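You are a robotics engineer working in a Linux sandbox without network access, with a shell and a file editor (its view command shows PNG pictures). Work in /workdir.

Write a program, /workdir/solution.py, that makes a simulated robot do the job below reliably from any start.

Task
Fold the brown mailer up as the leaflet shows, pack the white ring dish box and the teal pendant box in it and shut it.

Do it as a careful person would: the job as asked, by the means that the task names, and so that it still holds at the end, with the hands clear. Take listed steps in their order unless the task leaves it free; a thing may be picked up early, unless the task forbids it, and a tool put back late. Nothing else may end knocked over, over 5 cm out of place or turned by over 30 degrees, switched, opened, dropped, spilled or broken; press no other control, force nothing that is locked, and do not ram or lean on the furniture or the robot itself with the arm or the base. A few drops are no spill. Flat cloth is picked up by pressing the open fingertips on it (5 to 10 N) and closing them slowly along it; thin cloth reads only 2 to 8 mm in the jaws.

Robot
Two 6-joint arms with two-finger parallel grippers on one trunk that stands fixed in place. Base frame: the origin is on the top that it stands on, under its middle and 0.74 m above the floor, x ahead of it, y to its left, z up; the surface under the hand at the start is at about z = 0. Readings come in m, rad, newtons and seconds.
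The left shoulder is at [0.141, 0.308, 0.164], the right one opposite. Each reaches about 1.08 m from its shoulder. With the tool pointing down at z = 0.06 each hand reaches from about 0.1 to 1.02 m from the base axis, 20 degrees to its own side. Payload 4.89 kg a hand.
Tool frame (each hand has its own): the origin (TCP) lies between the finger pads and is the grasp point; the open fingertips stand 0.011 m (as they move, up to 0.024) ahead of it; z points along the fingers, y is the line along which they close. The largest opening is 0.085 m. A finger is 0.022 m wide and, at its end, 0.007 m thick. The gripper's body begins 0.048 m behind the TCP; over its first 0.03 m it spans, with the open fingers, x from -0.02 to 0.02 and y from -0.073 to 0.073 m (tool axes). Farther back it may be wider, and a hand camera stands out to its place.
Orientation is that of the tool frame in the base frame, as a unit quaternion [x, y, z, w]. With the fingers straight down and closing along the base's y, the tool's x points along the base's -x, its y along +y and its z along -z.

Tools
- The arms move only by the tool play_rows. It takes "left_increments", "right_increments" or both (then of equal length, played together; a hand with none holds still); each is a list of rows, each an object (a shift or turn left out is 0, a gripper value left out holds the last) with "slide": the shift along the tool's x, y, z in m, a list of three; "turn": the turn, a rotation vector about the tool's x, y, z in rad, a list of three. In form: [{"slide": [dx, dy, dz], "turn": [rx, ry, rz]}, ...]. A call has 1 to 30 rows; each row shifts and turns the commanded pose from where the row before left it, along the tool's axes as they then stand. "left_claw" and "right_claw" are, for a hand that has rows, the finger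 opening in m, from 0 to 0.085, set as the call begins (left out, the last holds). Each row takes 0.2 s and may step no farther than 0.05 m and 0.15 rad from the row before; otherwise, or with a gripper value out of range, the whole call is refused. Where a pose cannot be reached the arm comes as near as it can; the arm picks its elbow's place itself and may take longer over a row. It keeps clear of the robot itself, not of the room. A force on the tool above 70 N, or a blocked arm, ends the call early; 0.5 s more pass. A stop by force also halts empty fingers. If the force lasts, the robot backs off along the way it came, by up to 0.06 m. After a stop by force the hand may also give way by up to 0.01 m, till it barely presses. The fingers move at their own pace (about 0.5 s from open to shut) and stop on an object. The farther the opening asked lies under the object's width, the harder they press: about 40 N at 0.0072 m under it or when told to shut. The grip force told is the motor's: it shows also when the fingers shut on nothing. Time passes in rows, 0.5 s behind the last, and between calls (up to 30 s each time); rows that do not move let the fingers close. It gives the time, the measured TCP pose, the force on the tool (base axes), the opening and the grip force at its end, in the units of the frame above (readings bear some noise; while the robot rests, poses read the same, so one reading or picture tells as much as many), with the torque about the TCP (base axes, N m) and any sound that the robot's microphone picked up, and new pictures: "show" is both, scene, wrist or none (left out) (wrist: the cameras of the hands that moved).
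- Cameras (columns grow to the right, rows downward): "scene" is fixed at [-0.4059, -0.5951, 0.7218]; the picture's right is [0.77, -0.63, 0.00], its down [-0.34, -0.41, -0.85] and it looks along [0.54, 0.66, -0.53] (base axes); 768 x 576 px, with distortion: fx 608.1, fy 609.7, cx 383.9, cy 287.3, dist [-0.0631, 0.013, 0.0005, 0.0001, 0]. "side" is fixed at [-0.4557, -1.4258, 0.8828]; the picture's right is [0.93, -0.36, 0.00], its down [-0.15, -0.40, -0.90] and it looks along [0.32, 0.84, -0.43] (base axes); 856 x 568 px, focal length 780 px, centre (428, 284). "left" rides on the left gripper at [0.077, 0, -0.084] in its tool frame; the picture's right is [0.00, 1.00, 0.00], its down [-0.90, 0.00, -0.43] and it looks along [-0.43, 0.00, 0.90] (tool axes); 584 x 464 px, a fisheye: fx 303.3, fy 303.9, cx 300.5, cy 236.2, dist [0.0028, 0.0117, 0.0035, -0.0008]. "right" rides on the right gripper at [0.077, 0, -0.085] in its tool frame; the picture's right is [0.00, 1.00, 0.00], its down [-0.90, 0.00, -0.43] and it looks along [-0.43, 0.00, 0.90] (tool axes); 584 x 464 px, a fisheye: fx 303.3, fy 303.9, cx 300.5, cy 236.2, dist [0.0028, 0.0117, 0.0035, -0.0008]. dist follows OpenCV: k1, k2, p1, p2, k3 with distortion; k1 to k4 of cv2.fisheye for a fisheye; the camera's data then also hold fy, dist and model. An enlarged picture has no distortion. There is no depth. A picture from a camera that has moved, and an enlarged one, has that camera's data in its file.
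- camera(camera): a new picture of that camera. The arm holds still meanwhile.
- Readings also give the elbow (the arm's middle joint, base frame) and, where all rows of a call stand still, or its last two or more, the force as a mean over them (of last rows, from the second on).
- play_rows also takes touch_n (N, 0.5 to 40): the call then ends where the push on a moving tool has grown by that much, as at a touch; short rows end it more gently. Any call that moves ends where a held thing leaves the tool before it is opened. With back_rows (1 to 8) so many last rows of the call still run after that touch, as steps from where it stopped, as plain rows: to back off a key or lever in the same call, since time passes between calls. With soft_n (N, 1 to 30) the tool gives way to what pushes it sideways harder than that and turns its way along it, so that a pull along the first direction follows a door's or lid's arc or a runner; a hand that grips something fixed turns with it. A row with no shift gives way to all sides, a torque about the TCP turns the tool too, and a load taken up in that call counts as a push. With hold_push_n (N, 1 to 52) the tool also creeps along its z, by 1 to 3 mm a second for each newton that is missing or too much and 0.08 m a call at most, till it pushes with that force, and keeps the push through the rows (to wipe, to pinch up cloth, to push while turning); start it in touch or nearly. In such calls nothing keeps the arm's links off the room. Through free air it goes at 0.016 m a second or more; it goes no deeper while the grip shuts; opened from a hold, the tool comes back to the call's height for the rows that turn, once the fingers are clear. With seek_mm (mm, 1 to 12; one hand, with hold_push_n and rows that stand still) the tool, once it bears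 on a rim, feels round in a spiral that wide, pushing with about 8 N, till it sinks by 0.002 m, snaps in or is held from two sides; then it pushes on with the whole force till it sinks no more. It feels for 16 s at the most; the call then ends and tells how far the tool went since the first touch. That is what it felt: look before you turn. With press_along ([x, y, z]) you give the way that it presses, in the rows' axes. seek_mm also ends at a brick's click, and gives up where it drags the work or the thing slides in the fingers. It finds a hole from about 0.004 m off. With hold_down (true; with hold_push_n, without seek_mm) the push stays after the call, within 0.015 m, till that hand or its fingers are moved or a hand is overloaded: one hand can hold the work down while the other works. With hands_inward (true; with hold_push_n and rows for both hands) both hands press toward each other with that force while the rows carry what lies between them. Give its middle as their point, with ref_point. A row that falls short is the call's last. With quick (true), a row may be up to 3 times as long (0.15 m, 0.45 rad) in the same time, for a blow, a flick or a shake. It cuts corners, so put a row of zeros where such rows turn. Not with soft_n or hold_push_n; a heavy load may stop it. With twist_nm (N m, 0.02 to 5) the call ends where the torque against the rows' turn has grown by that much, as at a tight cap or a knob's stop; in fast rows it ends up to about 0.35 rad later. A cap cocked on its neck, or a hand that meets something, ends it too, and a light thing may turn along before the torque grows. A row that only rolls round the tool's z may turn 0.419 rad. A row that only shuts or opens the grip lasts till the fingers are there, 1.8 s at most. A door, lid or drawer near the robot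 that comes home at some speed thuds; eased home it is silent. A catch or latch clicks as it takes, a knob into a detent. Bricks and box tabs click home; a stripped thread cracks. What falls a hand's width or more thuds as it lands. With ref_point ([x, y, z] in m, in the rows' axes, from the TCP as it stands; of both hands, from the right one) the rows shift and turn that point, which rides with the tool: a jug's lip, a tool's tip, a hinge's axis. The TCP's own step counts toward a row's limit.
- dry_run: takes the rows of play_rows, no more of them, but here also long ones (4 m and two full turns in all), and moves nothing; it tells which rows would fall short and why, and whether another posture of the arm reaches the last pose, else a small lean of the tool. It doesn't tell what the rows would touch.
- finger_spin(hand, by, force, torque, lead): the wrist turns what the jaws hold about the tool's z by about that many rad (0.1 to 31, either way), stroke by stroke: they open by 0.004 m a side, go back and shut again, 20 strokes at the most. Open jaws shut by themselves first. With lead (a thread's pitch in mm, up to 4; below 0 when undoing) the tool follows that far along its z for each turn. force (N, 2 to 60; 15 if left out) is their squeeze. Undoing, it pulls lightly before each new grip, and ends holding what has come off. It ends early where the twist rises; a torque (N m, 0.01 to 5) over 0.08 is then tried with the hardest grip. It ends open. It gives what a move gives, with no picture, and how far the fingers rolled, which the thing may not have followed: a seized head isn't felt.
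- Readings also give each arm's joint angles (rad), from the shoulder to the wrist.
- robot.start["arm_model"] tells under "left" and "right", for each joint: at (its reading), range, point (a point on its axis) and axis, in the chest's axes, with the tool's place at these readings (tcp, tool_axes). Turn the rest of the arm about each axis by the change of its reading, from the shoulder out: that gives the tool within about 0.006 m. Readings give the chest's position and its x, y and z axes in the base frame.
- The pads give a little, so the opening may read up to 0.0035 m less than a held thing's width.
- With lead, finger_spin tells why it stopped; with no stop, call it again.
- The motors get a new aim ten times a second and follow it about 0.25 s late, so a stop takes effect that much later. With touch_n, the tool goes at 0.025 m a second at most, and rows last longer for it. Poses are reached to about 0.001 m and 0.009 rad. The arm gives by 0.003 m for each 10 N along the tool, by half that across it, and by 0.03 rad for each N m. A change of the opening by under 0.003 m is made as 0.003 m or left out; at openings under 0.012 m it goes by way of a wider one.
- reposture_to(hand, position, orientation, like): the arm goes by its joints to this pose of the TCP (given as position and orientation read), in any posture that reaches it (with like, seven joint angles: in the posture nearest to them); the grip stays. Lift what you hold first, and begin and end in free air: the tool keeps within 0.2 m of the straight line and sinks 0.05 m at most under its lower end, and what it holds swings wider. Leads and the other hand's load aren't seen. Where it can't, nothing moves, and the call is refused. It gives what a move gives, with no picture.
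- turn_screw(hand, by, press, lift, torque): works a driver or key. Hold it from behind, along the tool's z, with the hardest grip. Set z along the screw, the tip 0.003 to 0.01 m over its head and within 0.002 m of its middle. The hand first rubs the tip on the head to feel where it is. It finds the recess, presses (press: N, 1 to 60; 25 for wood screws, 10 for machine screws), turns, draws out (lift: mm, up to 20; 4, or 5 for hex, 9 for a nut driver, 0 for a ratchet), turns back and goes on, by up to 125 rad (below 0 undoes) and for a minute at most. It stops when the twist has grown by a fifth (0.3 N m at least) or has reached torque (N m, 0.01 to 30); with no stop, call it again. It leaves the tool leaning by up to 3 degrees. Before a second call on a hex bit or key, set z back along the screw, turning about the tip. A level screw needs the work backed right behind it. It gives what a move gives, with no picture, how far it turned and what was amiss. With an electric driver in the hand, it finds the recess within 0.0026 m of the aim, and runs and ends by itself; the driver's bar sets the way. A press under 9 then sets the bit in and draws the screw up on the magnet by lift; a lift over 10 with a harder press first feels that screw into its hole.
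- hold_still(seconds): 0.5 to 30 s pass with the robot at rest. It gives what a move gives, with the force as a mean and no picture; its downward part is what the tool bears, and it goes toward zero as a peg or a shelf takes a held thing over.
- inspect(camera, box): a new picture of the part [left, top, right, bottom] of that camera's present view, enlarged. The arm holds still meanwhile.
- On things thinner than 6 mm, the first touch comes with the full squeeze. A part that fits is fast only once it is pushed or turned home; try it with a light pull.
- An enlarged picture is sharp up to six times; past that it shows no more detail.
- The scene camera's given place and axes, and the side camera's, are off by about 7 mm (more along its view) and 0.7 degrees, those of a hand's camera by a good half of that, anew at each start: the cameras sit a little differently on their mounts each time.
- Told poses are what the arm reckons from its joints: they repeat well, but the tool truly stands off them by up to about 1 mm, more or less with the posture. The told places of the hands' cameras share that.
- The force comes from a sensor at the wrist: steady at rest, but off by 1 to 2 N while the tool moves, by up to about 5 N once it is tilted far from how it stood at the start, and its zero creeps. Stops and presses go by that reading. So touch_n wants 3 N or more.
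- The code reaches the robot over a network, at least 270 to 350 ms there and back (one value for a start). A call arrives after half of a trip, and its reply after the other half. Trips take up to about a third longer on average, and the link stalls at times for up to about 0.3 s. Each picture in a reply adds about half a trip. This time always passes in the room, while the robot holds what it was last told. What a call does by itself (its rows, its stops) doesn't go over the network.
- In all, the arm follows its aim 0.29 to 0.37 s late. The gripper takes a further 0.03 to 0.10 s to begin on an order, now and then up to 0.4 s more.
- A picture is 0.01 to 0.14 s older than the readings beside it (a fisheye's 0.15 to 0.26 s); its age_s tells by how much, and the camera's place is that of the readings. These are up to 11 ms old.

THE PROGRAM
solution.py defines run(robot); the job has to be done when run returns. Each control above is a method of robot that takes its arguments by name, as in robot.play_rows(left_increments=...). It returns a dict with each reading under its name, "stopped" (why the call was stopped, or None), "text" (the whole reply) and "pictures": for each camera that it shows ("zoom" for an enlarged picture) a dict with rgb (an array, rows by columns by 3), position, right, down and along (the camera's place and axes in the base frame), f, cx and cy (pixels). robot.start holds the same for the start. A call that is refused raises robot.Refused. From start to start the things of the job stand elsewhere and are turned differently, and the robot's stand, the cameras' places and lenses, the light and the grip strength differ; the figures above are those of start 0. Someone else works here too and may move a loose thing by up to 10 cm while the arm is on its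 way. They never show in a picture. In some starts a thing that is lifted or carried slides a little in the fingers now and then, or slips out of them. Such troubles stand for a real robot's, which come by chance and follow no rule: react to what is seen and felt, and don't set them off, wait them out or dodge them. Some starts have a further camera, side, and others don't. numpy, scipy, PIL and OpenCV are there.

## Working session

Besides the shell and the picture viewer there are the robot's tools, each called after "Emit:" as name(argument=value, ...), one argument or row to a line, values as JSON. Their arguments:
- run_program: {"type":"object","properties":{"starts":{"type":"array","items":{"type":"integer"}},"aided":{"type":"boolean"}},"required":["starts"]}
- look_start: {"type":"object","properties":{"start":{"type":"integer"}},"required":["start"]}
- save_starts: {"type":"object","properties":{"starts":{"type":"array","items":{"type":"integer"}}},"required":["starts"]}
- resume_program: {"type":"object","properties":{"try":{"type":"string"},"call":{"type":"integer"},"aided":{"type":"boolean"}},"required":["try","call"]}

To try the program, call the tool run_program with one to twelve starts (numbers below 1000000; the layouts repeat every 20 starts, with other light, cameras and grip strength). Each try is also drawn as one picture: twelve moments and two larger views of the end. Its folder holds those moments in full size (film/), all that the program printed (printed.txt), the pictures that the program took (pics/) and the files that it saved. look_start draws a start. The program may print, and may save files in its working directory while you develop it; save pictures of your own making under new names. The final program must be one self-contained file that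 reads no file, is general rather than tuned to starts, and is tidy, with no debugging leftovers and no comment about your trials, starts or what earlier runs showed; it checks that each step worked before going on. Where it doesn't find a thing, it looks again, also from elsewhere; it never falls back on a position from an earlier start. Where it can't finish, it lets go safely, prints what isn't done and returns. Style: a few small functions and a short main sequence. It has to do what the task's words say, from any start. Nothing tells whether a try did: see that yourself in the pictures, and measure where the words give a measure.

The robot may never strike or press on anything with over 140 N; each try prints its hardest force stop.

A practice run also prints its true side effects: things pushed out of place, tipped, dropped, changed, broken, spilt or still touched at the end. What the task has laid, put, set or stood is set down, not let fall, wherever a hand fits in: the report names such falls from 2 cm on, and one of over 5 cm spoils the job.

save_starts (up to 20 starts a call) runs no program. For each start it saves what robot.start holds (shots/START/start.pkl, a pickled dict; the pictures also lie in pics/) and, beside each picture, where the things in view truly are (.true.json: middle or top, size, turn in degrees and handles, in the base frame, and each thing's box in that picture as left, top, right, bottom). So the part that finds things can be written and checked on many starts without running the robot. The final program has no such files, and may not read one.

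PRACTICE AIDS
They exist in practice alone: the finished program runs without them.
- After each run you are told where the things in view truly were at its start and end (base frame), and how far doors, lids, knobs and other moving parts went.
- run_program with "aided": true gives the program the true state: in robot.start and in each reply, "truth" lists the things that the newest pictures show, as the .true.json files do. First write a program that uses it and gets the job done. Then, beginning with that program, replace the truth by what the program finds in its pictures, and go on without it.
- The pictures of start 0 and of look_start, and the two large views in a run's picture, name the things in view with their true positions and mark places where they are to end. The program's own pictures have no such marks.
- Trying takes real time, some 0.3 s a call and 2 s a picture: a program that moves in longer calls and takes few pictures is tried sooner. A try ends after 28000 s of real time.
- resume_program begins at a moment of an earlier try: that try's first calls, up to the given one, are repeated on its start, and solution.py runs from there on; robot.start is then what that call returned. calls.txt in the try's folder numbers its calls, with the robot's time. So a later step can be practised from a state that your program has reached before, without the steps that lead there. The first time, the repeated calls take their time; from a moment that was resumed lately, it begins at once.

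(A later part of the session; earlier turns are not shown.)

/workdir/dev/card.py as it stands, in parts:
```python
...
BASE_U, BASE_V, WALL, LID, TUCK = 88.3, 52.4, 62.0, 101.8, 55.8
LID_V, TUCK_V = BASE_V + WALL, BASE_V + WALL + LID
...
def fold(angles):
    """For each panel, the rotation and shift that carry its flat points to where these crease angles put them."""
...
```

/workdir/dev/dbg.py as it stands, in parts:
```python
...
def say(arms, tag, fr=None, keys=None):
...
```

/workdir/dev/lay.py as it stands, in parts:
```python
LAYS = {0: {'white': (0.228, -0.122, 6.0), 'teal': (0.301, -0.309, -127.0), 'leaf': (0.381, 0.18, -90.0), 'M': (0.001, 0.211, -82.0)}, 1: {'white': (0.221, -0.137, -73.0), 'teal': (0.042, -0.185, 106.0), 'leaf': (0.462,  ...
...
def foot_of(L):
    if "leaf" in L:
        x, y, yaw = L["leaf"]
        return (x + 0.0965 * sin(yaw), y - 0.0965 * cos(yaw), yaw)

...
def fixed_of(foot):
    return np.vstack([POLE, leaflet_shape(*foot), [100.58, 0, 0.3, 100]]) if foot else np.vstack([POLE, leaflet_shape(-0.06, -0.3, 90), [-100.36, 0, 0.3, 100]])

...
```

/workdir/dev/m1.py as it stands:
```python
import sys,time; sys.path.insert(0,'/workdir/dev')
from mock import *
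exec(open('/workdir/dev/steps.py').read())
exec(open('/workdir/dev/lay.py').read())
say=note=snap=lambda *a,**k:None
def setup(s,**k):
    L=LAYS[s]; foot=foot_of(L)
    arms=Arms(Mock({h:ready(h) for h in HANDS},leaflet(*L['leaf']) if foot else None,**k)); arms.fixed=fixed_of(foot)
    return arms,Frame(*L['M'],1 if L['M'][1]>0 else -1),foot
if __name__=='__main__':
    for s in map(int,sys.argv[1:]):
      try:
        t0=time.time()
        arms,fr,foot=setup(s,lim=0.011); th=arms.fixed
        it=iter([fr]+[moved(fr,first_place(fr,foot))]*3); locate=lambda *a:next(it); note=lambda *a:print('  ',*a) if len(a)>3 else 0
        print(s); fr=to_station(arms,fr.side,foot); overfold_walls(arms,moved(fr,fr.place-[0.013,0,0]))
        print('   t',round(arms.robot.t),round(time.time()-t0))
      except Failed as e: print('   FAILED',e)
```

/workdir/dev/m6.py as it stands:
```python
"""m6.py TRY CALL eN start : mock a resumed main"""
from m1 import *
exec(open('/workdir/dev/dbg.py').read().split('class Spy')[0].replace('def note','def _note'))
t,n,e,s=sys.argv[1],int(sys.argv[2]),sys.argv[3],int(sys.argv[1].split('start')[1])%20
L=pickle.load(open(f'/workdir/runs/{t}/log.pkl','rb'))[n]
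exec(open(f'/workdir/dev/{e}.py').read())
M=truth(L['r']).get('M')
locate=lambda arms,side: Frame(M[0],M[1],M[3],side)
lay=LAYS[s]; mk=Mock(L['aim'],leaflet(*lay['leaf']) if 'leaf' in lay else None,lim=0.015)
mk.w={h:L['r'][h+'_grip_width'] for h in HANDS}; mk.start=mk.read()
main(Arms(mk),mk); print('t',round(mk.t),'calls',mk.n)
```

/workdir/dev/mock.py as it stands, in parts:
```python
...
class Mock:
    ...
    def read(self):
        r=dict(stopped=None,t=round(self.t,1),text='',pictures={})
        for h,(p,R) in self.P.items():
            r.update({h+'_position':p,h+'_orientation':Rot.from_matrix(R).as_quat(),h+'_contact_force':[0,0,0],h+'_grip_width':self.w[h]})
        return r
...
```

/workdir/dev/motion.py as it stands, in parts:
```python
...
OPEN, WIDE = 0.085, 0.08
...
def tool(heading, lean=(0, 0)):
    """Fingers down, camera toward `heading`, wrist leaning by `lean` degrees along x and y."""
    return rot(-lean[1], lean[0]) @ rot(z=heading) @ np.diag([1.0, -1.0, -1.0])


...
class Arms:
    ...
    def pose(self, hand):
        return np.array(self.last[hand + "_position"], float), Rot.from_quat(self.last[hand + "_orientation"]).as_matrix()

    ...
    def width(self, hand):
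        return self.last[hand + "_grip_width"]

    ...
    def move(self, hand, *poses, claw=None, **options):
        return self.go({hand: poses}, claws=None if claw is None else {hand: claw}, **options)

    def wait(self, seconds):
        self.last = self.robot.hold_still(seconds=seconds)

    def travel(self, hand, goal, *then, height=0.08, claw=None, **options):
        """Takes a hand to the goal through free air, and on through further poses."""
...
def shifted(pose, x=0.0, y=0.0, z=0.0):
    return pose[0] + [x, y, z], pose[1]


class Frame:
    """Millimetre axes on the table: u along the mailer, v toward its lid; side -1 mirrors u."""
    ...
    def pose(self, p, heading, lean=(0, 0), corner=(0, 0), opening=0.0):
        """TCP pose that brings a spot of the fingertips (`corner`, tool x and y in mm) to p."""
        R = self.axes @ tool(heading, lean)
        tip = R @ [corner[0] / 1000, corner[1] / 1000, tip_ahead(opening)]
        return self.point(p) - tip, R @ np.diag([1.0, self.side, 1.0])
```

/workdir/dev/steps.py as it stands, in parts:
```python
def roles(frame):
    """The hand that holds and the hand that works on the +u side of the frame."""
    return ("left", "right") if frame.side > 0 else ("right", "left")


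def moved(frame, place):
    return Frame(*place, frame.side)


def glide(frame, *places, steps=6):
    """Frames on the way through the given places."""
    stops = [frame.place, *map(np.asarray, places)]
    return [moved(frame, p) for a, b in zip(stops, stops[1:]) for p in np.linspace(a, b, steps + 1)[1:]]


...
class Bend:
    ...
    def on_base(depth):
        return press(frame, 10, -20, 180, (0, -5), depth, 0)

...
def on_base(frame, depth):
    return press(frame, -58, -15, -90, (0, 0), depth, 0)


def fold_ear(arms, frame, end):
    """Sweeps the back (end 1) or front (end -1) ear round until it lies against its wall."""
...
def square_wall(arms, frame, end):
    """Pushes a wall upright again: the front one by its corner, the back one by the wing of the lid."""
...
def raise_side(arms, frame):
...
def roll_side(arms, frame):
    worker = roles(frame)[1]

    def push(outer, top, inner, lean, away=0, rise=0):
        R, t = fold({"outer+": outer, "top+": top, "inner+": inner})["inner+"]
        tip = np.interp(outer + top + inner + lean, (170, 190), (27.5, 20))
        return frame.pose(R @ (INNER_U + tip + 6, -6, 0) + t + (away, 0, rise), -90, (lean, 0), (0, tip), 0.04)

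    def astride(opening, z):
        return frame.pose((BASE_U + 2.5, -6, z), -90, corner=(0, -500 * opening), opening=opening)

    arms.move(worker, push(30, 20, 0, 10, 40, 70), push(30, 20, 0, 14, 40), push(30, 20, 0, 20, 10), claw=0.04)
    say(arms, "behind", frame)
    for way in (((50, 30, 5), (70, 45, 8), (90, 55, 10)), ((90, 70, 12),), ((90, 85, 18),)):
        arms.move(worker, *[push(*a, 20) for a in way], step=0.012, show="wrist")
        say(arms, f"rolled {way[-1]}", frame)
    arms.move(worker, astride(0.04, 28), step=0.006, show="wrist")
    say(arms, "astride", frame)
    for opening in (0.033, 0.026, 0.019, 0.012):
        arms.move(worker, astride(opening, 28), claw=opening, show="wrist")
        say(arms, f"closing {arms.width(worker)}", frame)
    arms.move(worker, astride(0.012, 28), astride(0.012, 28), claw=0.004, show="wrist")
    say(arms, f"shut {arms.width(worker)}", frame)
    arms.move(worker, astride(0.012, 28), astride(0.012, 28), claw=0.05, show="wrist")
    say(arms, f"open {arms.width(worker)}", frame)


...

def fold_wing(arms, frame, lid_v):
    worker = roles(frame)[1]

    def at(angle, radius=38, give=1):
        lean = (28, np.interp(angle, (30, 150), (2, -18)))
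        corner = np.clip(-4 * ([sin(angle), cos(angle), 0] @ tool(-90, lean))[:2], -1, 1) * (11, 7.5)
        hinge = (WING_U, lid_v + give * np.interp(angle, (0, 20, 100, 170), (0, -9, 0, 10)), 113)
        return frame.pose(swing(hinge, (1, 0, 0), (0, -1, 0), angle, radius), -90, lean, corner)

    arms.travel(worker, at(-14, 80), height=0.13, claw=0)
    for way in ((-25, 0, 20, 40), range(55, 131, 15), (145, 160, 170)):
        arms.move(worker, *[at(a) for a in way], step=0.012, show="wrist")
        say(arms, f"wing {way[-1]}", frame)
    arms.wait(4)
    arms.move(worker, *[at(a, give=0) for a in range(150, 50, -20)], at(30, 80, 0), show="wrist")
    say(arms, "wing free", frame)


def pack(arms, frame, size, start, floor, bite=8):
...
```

```bash
cd /workdir && python3 - <<'EOF'
s=open('dev/steps.py').read()
a=s.index("    for way in (((50, 30, 5)"); b=s.index('def fold_wing')
s=s[:a]+'''    way = ((50, 30, 5), (70, 45, 8), (90, 55, 10), (90, 70, 12), (90, 85, 18))
    arms.move(worker, *[push(*a, 20) for a in way], astride(0.04, 28), step=0.01, show="wrist")
    say(arms, "astride", frame)
    for opening, z in ((0.03, 22), (0.02, 17)):
        arms.move(worker, astride(opening, z), claw=opening, show="wrist")
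        say(arms, f"closing {arms.width(worker)}", frame)


def on_side(frame, z=35, u=85, opening=0.0):
    return frame.pose((u, -6, z), -90, opening=opening)


def seat_tabs(arms, frame):
    worker = roles(frame)[1]
    arms.move(worker, on_side(frame, 15, 95, 0.02), step=0.003, show="wrist")
    say(arms, "outward", frame)
    arms.move(worker, on_side(frame, 10, 93, 0.02), on_side(frame, 6, 90, 0.02), step=0.0015, show="wrist")
    say(arms, "down", frame)
    arms.move(worker, on_side(frame, 6, 85, 0.02), on_side(frame, 80, 85, 0.02), show="wrist")
    say(arms, "off", frame)
    arms.move(worker, on_side(frame, 78, 83), on_side(frame, 72, 83), on_side(frame, 56, 83), on_side(frame, 56, 83), on_side(frame, 75), claw=0, step=0.005, show="wrist")
    say(arms, "seated", frame)


def fold_side(arms, frame, square):
    worker = roles(frame)[1]
    fold_ear(arms, frame, 1)
    fold_ear(arms, frame, -1)
    if square:
        square_wall(arms, frame, -1)
        arms.move(worker, frame.pose((165, 0, 130), -90, (20, 0)))
        square_wall(arms, frame, 1)
        arms.move(worker, frame.pose((190, 0, 110), -90, (10, 0)))
    raise_side(arms, frame)
    roll_side(arms, frame)
    seat_tabs(arms, frame)


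def on_top(frame, depth):
    return frame.pose((87, 0, 65 - depth), 0, (23, 0), (11, 0), OPEN)


def hold_top(arms, frame):
    worker = roles(frame)[1]
    above = frame.pose((135, -20, 110), 0, (15, 0))
    arms.travel(worker, above, on_top(frame, -8), height=0.13, claw=OPEN)
    arms.move(worker, on_top(frame, 13), step=0.005, show="wrist")
    say(arms, "on top", frame)


def shut_lid(arms, frame, back):
    worker = roles(frame)[1]

    def at(panel, v, lid, tuck, lean, tip, opening):
        R, t = fold({"back": back, "lid": lid - back, "tuck": tuck})[panel]
        return frame.pose(R @ (15, v, 0) + t, 0, (0, lean), (0, tip), opening)

    def grip(lid, tuck):
        reach, tip = np.interp(lid + tuck, (130, 195), (42, 28)), np.interp(lid + tuck, (155, 175), (25, 17.5))
        return at("tuck", TUCK_V + reach, lid, tuck, np.clip(124 - lid, -24, 15), tip, 0.035)

    def push(lid):
        return at("lid", LID_V + np.interp(lid, (153, 180), (74, 88)), lid, 0, np.interp(lid, (153, 175), (-24, 0)), -30, 0.06)

    arms.travel(worker, shifted(grip(76, 5), z=0.04), grip(76, 5), height=0.27, claw=0.035)
    for way in (((88, 20), (95, 45), (102, 65)), ((115, 80), (128, 95)), ((140, 110),), ((147, 111), (153, 108))):
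        arms.move(worker, *[grip(*a) for a in way], step=0.012, show="wrist")
        say(arms, f"grip {way[-1]}", frame)
    for way in ((156, 162), (168, 174, 180), (186,)):
        arms.move(worker, *[push(a) for a in way], claw=0.06, step=0.008, show="wrist")
        say(arms, f"push {way[-1]}", frame)
    arms.wait(5)
    arms.move(worker, push(176), shifted(push(180), z=0.08), show="wrist")
    say(arms, "released", frame)


'''+s[b:]
s=s.replace("(145, 160, 170)):","(145, 160)):")
open('dev/steps.py','w').write(s)
EOF
cat > dev/e11.py <<'EOF'

def main(arms, robot):
    arms.fixed = fixed_of(foot_of(LAYS[0]))
    frame = Frame(0.205, -0.117, -89.4, -1)
    square_wall(arms, frame, -1)
    arms.move("left", frame.pose((165, 0, 130), -90, (20, 0)))
    square_wall(arms, frame, 1)
    arms.move("left", frame.pose((190, 0, 110), -90, (10, 0)))
    raise_side(arms, frame)
    roll_side(arms, frame)
    seat_tabs(arms, frame)
    arms.move("left", on_side(frame, 80), on_side(frame, 80), on_side(frame), claw=0.035)
    arms.move("left", *[on_side(frame)] * 3, claw=0)
    arms.move("right", on_base(frame, -90), frame.pose((-100, -30, 150), -90))
    goal = (0.205, 0.118, -90)
    arms.move("left", *[on_side(f) for f in glide(frame, goal)], on_side(moved(frame, goal), 30), step=0.025, show="wrist")
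    fl, fr = Frame(*goal, -1), Frame(*goal, 1)
    say(arms, "station B", fr)
    fold_side(arms, fr, False)
    arms.move("right", fl.pose((-150, -10, 110), -90), fl.pose((-260, -10, 130), -90, (-10, 0)))
    goal = (0.215, 0, -90)
    arms.move("left", *[on_side(f) for f in glide(fl, goal)], on_side(moved(fl, goal), 30), step=0.025, show="wrist")
    fl, fr = Frame(*goal, -1), Frame(*goal, 1)
    say(arms, "centre", fr)
    fold_wing(arms, fr, 62)
    hold_top(arms, fr)
    arms.move("left", on_side(fl, 30), on_side(fl, 85), on_side(fl, 115, 170), claw=0.03, show="wrist")
    say(arms, "let go", fl)
    fold_wing(arms, fl, 62)
    hold_top(arms, fl)
    arms.move("right", on_top(fr, -20), fr.pose((170, -30, 120), 0, (10, 0)))
    for size, park, floor in (((.108, .054, .02), (0.47, -0.29, -90), 3), ((.052, .052, .018), (0.381, -0.39, -90), 23)):
        arms.travel("right", (np.r_[park[:2], 0.08], tool(park[2])), height=0.11, claw=OPEN)
        pack(arms, fr, size, park, floor)
    shut_lid(arms, fr, 85)
    arms.move("left", on_top(fl, -60))
    arms.wait(10)
    say(arms, "end", fr)
EOF
python3 dev/m6.py 028_start0 73 e11; ./mk -r 028_start0 73 motion card room cam dbg steps lay e11
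```

```text
  t=59 fold_ear:203>travel:119 | r leaf 3 pad@9/9
  t=63 fold_side:282>fold_ear:204 | r leaf 1 pad@2/16
  t=73 fold_ear:203>travel:119 | r elbow 4 @8/8  r self 12 w2/upper@8/8
  t=77 fold_side:283>fold_ear:204 | r elbow 14 @1/17
  t=182 main:34>pack:363 | arms 13 back/back@3/4
  t=183 main:34>pack:363 | arms 13 back/back@2/2
  t=184 main:34>pack:363 | arms 13 back/back@1/1
  t=186 main:34>pack:363 | arms 14 back/back@1/1
  t=187 main:34>pack:363 | arms 13 back/back@1/1
  t=188 main:34>pack:363 | arms 13 back/back@1/1
  t=189 main:34>pack:363 | arms 14 back/back@1/1
  t=190 main:34>pack:366 | arms 13 back/back@1/2
  t=195 main:34>pack:368 | arms 13 back/back@2/16
  t=209 main:34>pack:363 | arms 13 back/back@4/4
  t=210 main:34>pack:363 | arms 13 back/back@1/2
  t=212 main:34>pack:366 | arms 13 back/back@1/2
  t=216 main:34>pack:368 | arms 14 back/back@1/15
t 250 calls 95
```

Emit:
resume_program(
  try="028_start0",
  call=73,
  aided=true,
)

```text
start 0: the program ran to its end; ended at 332 s after 24 calls; force stops 1, the hardest at 70 N; side effects: parcel is still touched; parcel left side is still touched; parcel left inner is still touched; picture: runs/033_start0/film.png
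truly, at the start (base frame, m): brown mailer middle [0.001, 0.211, 0.002], turned -82.0 degrees; white ring dish box middle [0.228, -0.122, 0.01], turned 6.0 degrees; brown mailer inside top [0.005, 0.211, 0.003], turned -82.0 degrees; teal pendant box middle [0.301, -0.309, 0.009], turned -127.0 degrees; mailer leaflet middle [0.381, 0.18, 0.133], turned -90.0 degrees; brown mailer right lid wing middle [0.179, 0.135, 0.002], turned to 0.0 degrees (shut 90.0, open 0.0)
truly, at the end (base frame, m): brown mailer middle [0.208, -0.111, 0.002], turned -90.0 degrees; white ring dish box middle [0.47, -0.29, 0.01], turned 90.0 degrees; brown mailer inside top [0.212, -0.111, 0.003], turned -90.0 degrees; teal pendant box middle [0.381, -0.39, 0.009], turned -90.0 degrees; brown mailer left wall top middle [0.207, -0.026, 0.064], turned to 87.4 degrees (shut 90.0, open 0.0); brown mailer left inner wall middle [0.208, -0.039, 0.035], turned to 74.8 degrees (shut 90.0, open 0.0); brown mailer left outer wall middle [0.207, -0.023, 0.033], turned to 89.1 degrees (shut 90.0, open 0.0); brown mailer left front ear middle [0.175, -0.026, 0.033], turned to 89.3 degrees (shut 90.0, open 0.0); brown mailer left back ear middle [0.241, -0.026, 0.034], turned to 89.6 degrees (shut 90.0, open 0.0); brown mailer right front ear middle [0.153, -0.22, 0.031], turned to -0.7 degrees (shut 90.0, open 0.0); brown mailer right outer wall middle [0.209, -0.231, 0.002], turned to 0.1 degrees (shut 90.0, open 0.0); brown mailer front wall middle [0.152, -0.112, 0.032], turned to 84.1 degrees (shut 90.0, open 0.0); brown mailer right back ear middle [0.265, -0.219, 0.031], turned to -0.6 degrees (shut 90.0, open 0.0); brown mailer back wall middle [0.264, -0.111, 0.032], turned to 83.2 degrees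 (shut 90.0, open 0.0); brown mailer right wall top middle [0.209, -0.265, 0.002], turned to -0.0 degrees (shut 90.0, open 0.0); brown mailer left lid wing middle [0.274, -0.011, 0.114], turned to -2.5 degrees (shut 90.0, open 0.0)
truly, parts that move: brown mailer right lid wing turns from 90 (shut) to 0 (open) degrees: 0 at the start, 0 to 0.6 on the way, 0.6 at the end; brown mailer right front ear turns from 90 (shut) to 0 (open) degrees: -0.8 at the start, -0.8 to -0.7 on the way, -0.7 at the end; brown mailer right outer wall turns from 90 (shut) to 0 (open) degrees: 0.1 at the start, 0.1 to 0.6 on the way, 0.1 at the end; brown mailer front wall turns from 90 (shut) to 0 (open) degrees: 80.1 at the start, 80.1 to 85 on the way, 84.1 at the end; brown mailer right back ear turns from 90 (shut) to 0 (open) degrees: -0.6 at the start, -0.6 to -0.6 on the way, -0.6 at the end; brown mailer back wall turns from 90 (shut) to 0 (open) degrees: 76 at the start, 76 to 85 on the way, 83.2 at the end; brown mailer right wall top turns from 90 (shut) to 0 (open) degrees: 0.1 at the start, -0.1 to 0.1 on the way, -0 at the end; brown mailer left inner wall turns from 90 (shut) to 0 (open) degrees: 1.2 at the start, 1.1 to 76.2 on the way, 74.8 at the end
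FAILED stopped in row 3 (right hand): the force on the tool passed its limit at 70 N (the readings are from after the stop); the commanded pose is now the measured one
```

```bash
cd /workdir && ./nt
```

```text
#75 squared t=275.3 L[-1 0 1]e1.0 R[-2 -5 38]e11.4 B=76.0 F=84.3 M=(0.205,-0.117,0.002,-89.0,0) lfe=89.4
#78 squared t=283.2 L[0 0 1]e1.2 R[-1 -5 38]e11.4 B=84.8 M=(0.206,-0.117,0.002,-89.0,0) lbe=90.0
#81 edge t=288.9 L[12 3 6]e2.7 R[-1 -5 38]e11.4
#82 arc 26 t=292.8 L[ 3 -1 2]e0.6 R[-1 -4 38]e11.4 liw=15.7 lwt=33.1
#83 arc 50 t=295.2 L[1 0 0]e0.5 R[-1 -4 38]e11.4 low=25.9 lwt=34.4
#84 up t=298.4 L[1 0 2]e1.1 R[-1 -4 38]e11.4 T=13.2 liw=12.3 lwt=31.4
#85 let go t=300.9 L[0 0 0]e0.4 R[-1 -4 38]e11.4 liw=4.1 lwt=16.3
#86 behind t=303.3 L[0 0 0]e0.3 R[-1 -4 38]e11.3 low=36.7
#87 astride t=308.6 L[0 1 3]e1.2 R[-1 -4 38]e11.3 lbe=92.6 lfe=90.8 liw=43.4 low=89.8 lwt=93.2
 STOPPED 88 stopped in row 1 (left hand): the held thing left the tool; the commanded pose is now the measured one
#89 closing 0.0301 t=312.1 L[0 0 3]e0.9 R[-1 -5 37]e11.3 liw=58.1
#90 closing 0.0229 t=313.8 L[ 1 -1 14]e4.6 R[-1 -6 36]e11.3 lfe=89.4 liw=66.8 lwt=94.7
 STOPPED 91 stopped in row 5 (left hand): the held thing left the tool; the commanded pose is now the measured one
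 STOPPED 92 stopped in row 5 (left hand): the held thing left the tool; the commanded pose is now the measured one
 STOPPED 93 stopped in row 5 (left hand): the held thing left the tool; the commanded pose is now the measured one
 STOPPED 94 stopped in row 5 (left hand): the held thing left the tool; the commanded pose is now the measured one
#95 outward t=327.0 L[-14 -1 12]e8.2 R[10 -2 37]e12.3 M=(0.207,-0.109,0.002,-89.0,0) lbe=89.3 liw=75.1 lwt=89.2
#96 down t=330.1 L[-2 0 17]e7.5 R[10 -2 36]e12.3
 STOPPED 97 stopped in row 3 (right hand): the force on the tool passed its limit at 70 N (the readings are from after the stop); the commanded pose is now the measured one
#97 failed t=331.8 L[-1 -4 13]e0.0 R[-2 -1 16]e0.0 B=83.1 M=(0.208,-0.117,0.002,-90.0,0) stopped:stopped in row 3 (right hand): the force on the tool passed its limit at 70 N (the reading stops so far:1, the hardest at 70 N
```

```bash
cd /workdir && cp dev/e11.py dev/e12.py && cat > dev/e11.py <<'EOF'

def main(arms, robot):
    arms.fixed = fixed_of(foot_of(LAYS[0]))
    frame = Frame(0.205, -0.117, -89.4, -1)
    worker = "left"
    arms.move("right", *[arms.aim["right"]] * 4, hold_push_n=35, hold_down=True)
    say(arms, "hold", frame)
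    def astride(opening, z):
        return frame.pose((BASE_U + 2.5, -6, z), -90, corner=(0, -500 * opening), opening=opening)
    for opening, z in ((0.031, 26), (0.022, 26)):
        arms.move(worker, astride(opening, z), claw=opening, show="wrist")
        say(arms, f"closing {arms.width(worker)}", frame)
    arms.move(worker, astride(0.012, 33), astride(0.012, 33), claw=0, show="wrist")
    say(arms, f"shut {arms.width(worker)}", frame)
    for z in (24, 19, 15):
        arms.move(worker, astride(0.012, z), step=0.004, show="wrist")
        say(arms, f"down {z} {arms.width(worker)}", frame)
    arms.move(worker, arms.pose(worker), show="wrist")
    say(arms, f"eased", frame)
    arms.move(worker, astride(0.012, 30), astride(0.012, 30), claw=0.03, show="wrist")
    say(arms, f"open", frame)
EOF
./mk -r 033_start0 87 motion card room cam dbg steps lay e11
```

```text
(no output)
```

Emit:
resume_program(
  try="033_start0",
  call=87,
  aided=true,
)

```text
start 0: the program ran to its end; ended at 325 s after 9 calls; force stops 0; side effects: parcel is still touched; picture: runs/034_start0/film.png
truly, at the start (base frame, m): brown mailer middle [0.001, 0.211, 0.002], turned -82.0 degrees; white ring dish box middle [0.228, -0.122, 0.01], turned 6.0 degrees; brown mailer inside top [0.005, 0.211, 0.003], turned -82.0 degrees; teal pendant box middle [0.301, -0.309, 0.009], turned -127.0 degrees; mailer leaflet middle [0.381, 0.18, 0.133], turned -90.0 degrees; brown mailer right lid wing middle [0.179, 0.135, 0.002], turned to 0.0 degrees (shut 90.0, open 0.0)
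truly, at the end (base frame, m): brown mailer middle [0.206, -0.117, 0.002], turned -89.0 degrees; white ring dish box middle [0.47, -0.29, 0.01], turned 90.0 degrees; brown mailer inside top [0.21, -0.117, 0.003], turned -89.0 degrees; teal pendant box middle [0.381, -0.39, 0.009], turned -90.0 degrees; brown mailer left wall top middle [0.205, -0.032, 0.064], turned to 79.4 degrees (shut 90.0, open 0.0); brown mailer left inner wall middle [0.205, -0.036, 0.034], turned to 99.8 degrees (shut 90.0, open 0.0); brown mailer left outer wall middle [0.205, -0.028, 0.033], turned to 89.6 degrees (shut 90.0, open 0.0); brown mailer left front ear middle [0.173, -0.032, 0.033], turned to 89.4 degrees (shut 90.0, open 0.0); brown mailer left back ear middle [0.237, -0.031, 0.033], turned to 89.4 degrees (shut 90.0, open 0.0); brown mailer right front ear middle [0.152, -0.226, 0.031], turned to -0.7 degrees (shut 90.0, open 0.0); brown mailer right outer wall middle [0.208, -0.236, 0.002], turned to 0.6 degrees (shut 90.0, open 0.0); brown mailer front wall middle [0.151, -0.118, 0.032], turned to 84.6 degrees (shut 90.0, open 0.0); brown mailer right back ear middle [0.263, -0.224, 0.031], turned to -0.6 degrees (shut 90.0, open 0.0); brown mailer back wall middle [0.261, -0.116, 0.033], turned to 84.9 degrees (shut 90.0, open 0.0); brown mailer left lid wing middle [0.267, -0.017, 0.114], turned to -2.5 degrees (shut 90.0, open 0.0); brown mailer right wall top middle [0.208, -0.271, 0.002], turned to 0.1 degrees (shut 90.0, open 0.0)
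truly, parts that move: brown mailer right lid wing turns from 90 (shut) to 0 (open) degrees: 0 at the start, 0 to 0.6 on the way, 0.6 at the end; brown mailer right front ear turns from 90 (shut) to 0 (open) degrees: -0.8 at the start, -0.8 to -0.7 on the way, -0.7 at the end; brown mailer right outer wall turns from 90 (shut) to 0 (open) degrees: 0.1 at the start, 0.1 to 0.6 on the way, 0.6 at the end; brown mailer front wall turns from 90 (shut) to 0 (open) degrees: 80.1 at the start, 80.1 to 84.9 on the way, 84.6 at the end; brown mailer right back ear turns from 90 (shut) to 0 (open) degrees: -0.6 at the start, -0.6 to -0.6 on the way, -0.6 at the end; brown mailer back wall turns from 90 (shut) to 0 (open) degrees: 76 at the start, 76 to 85 on the way, 84.9 at the end; brown mailer right wall top turns from 90 (shut) to 0 (open) degrees: 0.1 at the start, 0.1 to 0.1 on the way, 0.1 at the end; brown mailer left inner wall turns from 90 (shut) to 0 (open) degrees: 1.2 at the start, 1.1 to 110.3 on the way, 99.8 at the end
```

```bash
cd /workdir && ./nt
```

```text
#88 hold t=310.6 L[0 1 2]e0.9 R[-1 -5 35]e11.5 B=84.8 F=84.6 M=(0.206,-0.117,0.002,-89.0,0) lbe=92.5 lfe=90.7 liw=43.4 low=89.8 lwt=93.2
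#89 closing 0.0313 t=312.5 L[1 1 2]e1.1 R[-1 -4 35]e11.5 lfe=92.0 liw=53.8
#90 closing 0.0223 t=314.7 L[1 2 1]e0.7 R[ 0 -4 35]e11.5 lbe=91.1 lfe=90.5 liw=65.6
#91 shut 0.0093 t=316.3 L[ 3 2 -6]e2.4 R[-1 -4 36]e11.6 lbe=89.5 liw=110.3 lwt=69.8
#92 down 24 0.0093 t=318.1 L[10 -3 20]e6.2 R[ 0 -4 34]e11.5
#93 down 19 0.0093 t=319.8 L[13 -4 33]e11.1 R[-1 -4 35]e11.5
#94 down 15 0.0096 t=321.2 L[14 -5 39]e14.4 R[-2 -4 35]e11.5 M=(0.206,-0.117,0.001,-89.0,0) liw=103.9 lwt=76.4
#95 eased t=322.6 L[ 3 -2 0]e0.3 R[-2 -4 35]e11.5 M=(0.206,-0.117,0.002,-89.0,0) liw=101.1 lwt=79.3
#96 open t=324.3 L[0 0 0]e0.4 R[-2 -3 35]e11.5 liw=99.8
```

```bash
cd /workdir && ls -la . dev && cat mk
```

```text
.:
total 100
drwxr-xr-x  9 agent agent  4096 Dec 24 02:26 .
drwxr-xr-x 22 root  root   4096 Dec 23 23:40 ..
drwxr-xr-x  2 agent agent  4096 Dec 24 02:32 __pycache__
drwxr-xr-x  2 agent agent  4096 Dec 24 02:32 dev
-rwxr-xr-x  1 agent agent    70 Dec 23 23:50 last
-rwxr-xr-x  1 agent agent   944 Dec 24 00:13 mk
-rwxr-xr-x  1 agent agent   501 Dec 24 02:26 nt
drwxr-xr-x  2 agent agent  4096 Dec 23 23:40 pics
drwxr-xr-x 51 agent agent  4096 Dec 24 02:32 runs
drwxr-xr-x 22 agent agent  4096 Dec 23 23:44 shots
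-rw-r--r--  1 agent agent 42979 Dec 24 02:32 solution.py
drwxr-xr-x  3 agent agent  4096 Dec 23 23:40 start0
-rw-r--r--  1 agent agent   667 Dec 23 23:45 tile.py
drwxr-xr-x  2 agent agent  4096 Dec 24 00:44 tmp

dev:
total 208
drwxr-xr-x 2 agent agent  4096 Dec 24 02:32 .
drwxr-xr-x 9 agent agent  4096 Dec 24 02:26 ..
-rw-r--r-- 1 agent agent  3320 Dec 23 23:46 base.py
-rw-r--r-- 1 agent agent  1451 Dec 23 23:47 cam.py
-rw-r--r-- 1 agent agent  2507 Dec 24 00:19 card.py
-rw-r--r-- 1 agent agent   500 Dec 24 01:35 cl.py
-rw-r--r-- 1 agent agent  2570 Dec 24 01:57 dbg.py
-rw-r--r-- 1 agent agent   685 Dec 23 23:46 e1.py
-rw-r--r-- 1 agent agent  1119 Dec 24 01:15 e10.py
-rw-r--r-- 1 agent agent  1048 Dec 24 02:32 e11.py
-rw-r--r-- 1 agent agent  1866 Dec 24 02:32 e12.py
-rw-r--r-- 1 agent agent   950 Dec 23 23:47 e2.py
-rw-r--r-- 1 agent agent  2406 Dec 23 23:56 e3.py
-rw-r--r-- 1 agent agent  1412 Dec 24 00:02 e4.py
-rw-r--r-- 1 agent agent  1175 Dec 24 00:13 e5.py
-rw-r--r-- 1 agent agent  1128 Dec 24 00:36 e6.py
-rw-r--r-- 1 agent agent  1155 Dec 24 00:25 e7.py
-rw-r--r-- 1 agent agent  1893 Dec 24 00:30 e8.py
-rw-r--r-- 1 agent agent  1004 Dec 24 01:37 e9.py
-rw-r--r-- 1 agent agent   973 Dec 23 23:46 kin.py
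-rw-r--r-- 1 agent agent  4339 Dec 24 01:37 lay.py
-rw-r--r-- 1 agent agent 38996 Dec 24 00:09 layouts.pkl
-rw-r--r-- 1 agent agent   447 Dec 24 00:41 lg.py
-rw-r--r-- 1 agent agent   914 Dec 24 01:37 m1.py
-rw-r--r-- 1 agent agent   861 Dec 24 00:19 m2.py
-rw-r--r-- 1 agent agent   684 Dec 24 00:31 m3.py
-rw-r--r-- 1 agent agent  1154 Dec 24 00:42 m4.py
-rw-r--r-- 1 agent agent  1848 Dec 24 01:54 m5.py
-rw-r--r-- 1 agent agent   641 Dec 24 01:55 m6.py
-rw-r--r-- 1 agent agent  9297 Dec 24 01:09 mock.py
-rw-r--r-- 1 agent agent  5728 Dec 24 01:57 motion.py
-rw-r--r-- 1 agent agent  5784 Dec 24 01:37 room.py
-rw-r--r-- 1 agent agent 18495 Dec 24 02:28 steps.py
-rw-r--r-- 1 agent agent  1690 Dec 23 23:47 util.py
#!/usr/bin/env python3
"""mk [-r try call] files... -> solution.py"""
import sys, pickle, os, py_compile, numpy as np
os.chdir('/workdir')
a = sys.argv[1:]
head = "RESUME = None\n"
if a[0] == '-r':
    t, n = a[1], int(a[2]); a = a[3:]
    log = pickle.load(open(f'runs/{t}/log.pkl', 'rb'))
    aim = {h: (p.tolist(), R.tolist()) for h, (p, R) in log[n]['aim'].items()}
    head = f"RESUME = {dict(n=n, aim=aim, state=log[n].get('state'))!r}\n"
    f = f"shots/{t.split('start')[1].split('_')[0]}/start.pkl"
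    if os.path.exists(f):
        pics = pickle.load(open(f, 'rb'))['pictures']
        cams = {c: {**{k: (np.asarray(v).tolist()) for k, v in p.items() if k != 'rgb'}, 'shape': p['rgb'].shape} for c, p in pics.items() if c in ('scene', 'side')}
        head += f"CAMS = {cams!r}\n"
open('solution.py', 'w').write(head + "".join(open(f if '/' in f else f'dev/{f}.py').read() for f in a))
py_compile.compile('solution.py', doraise=True)
```

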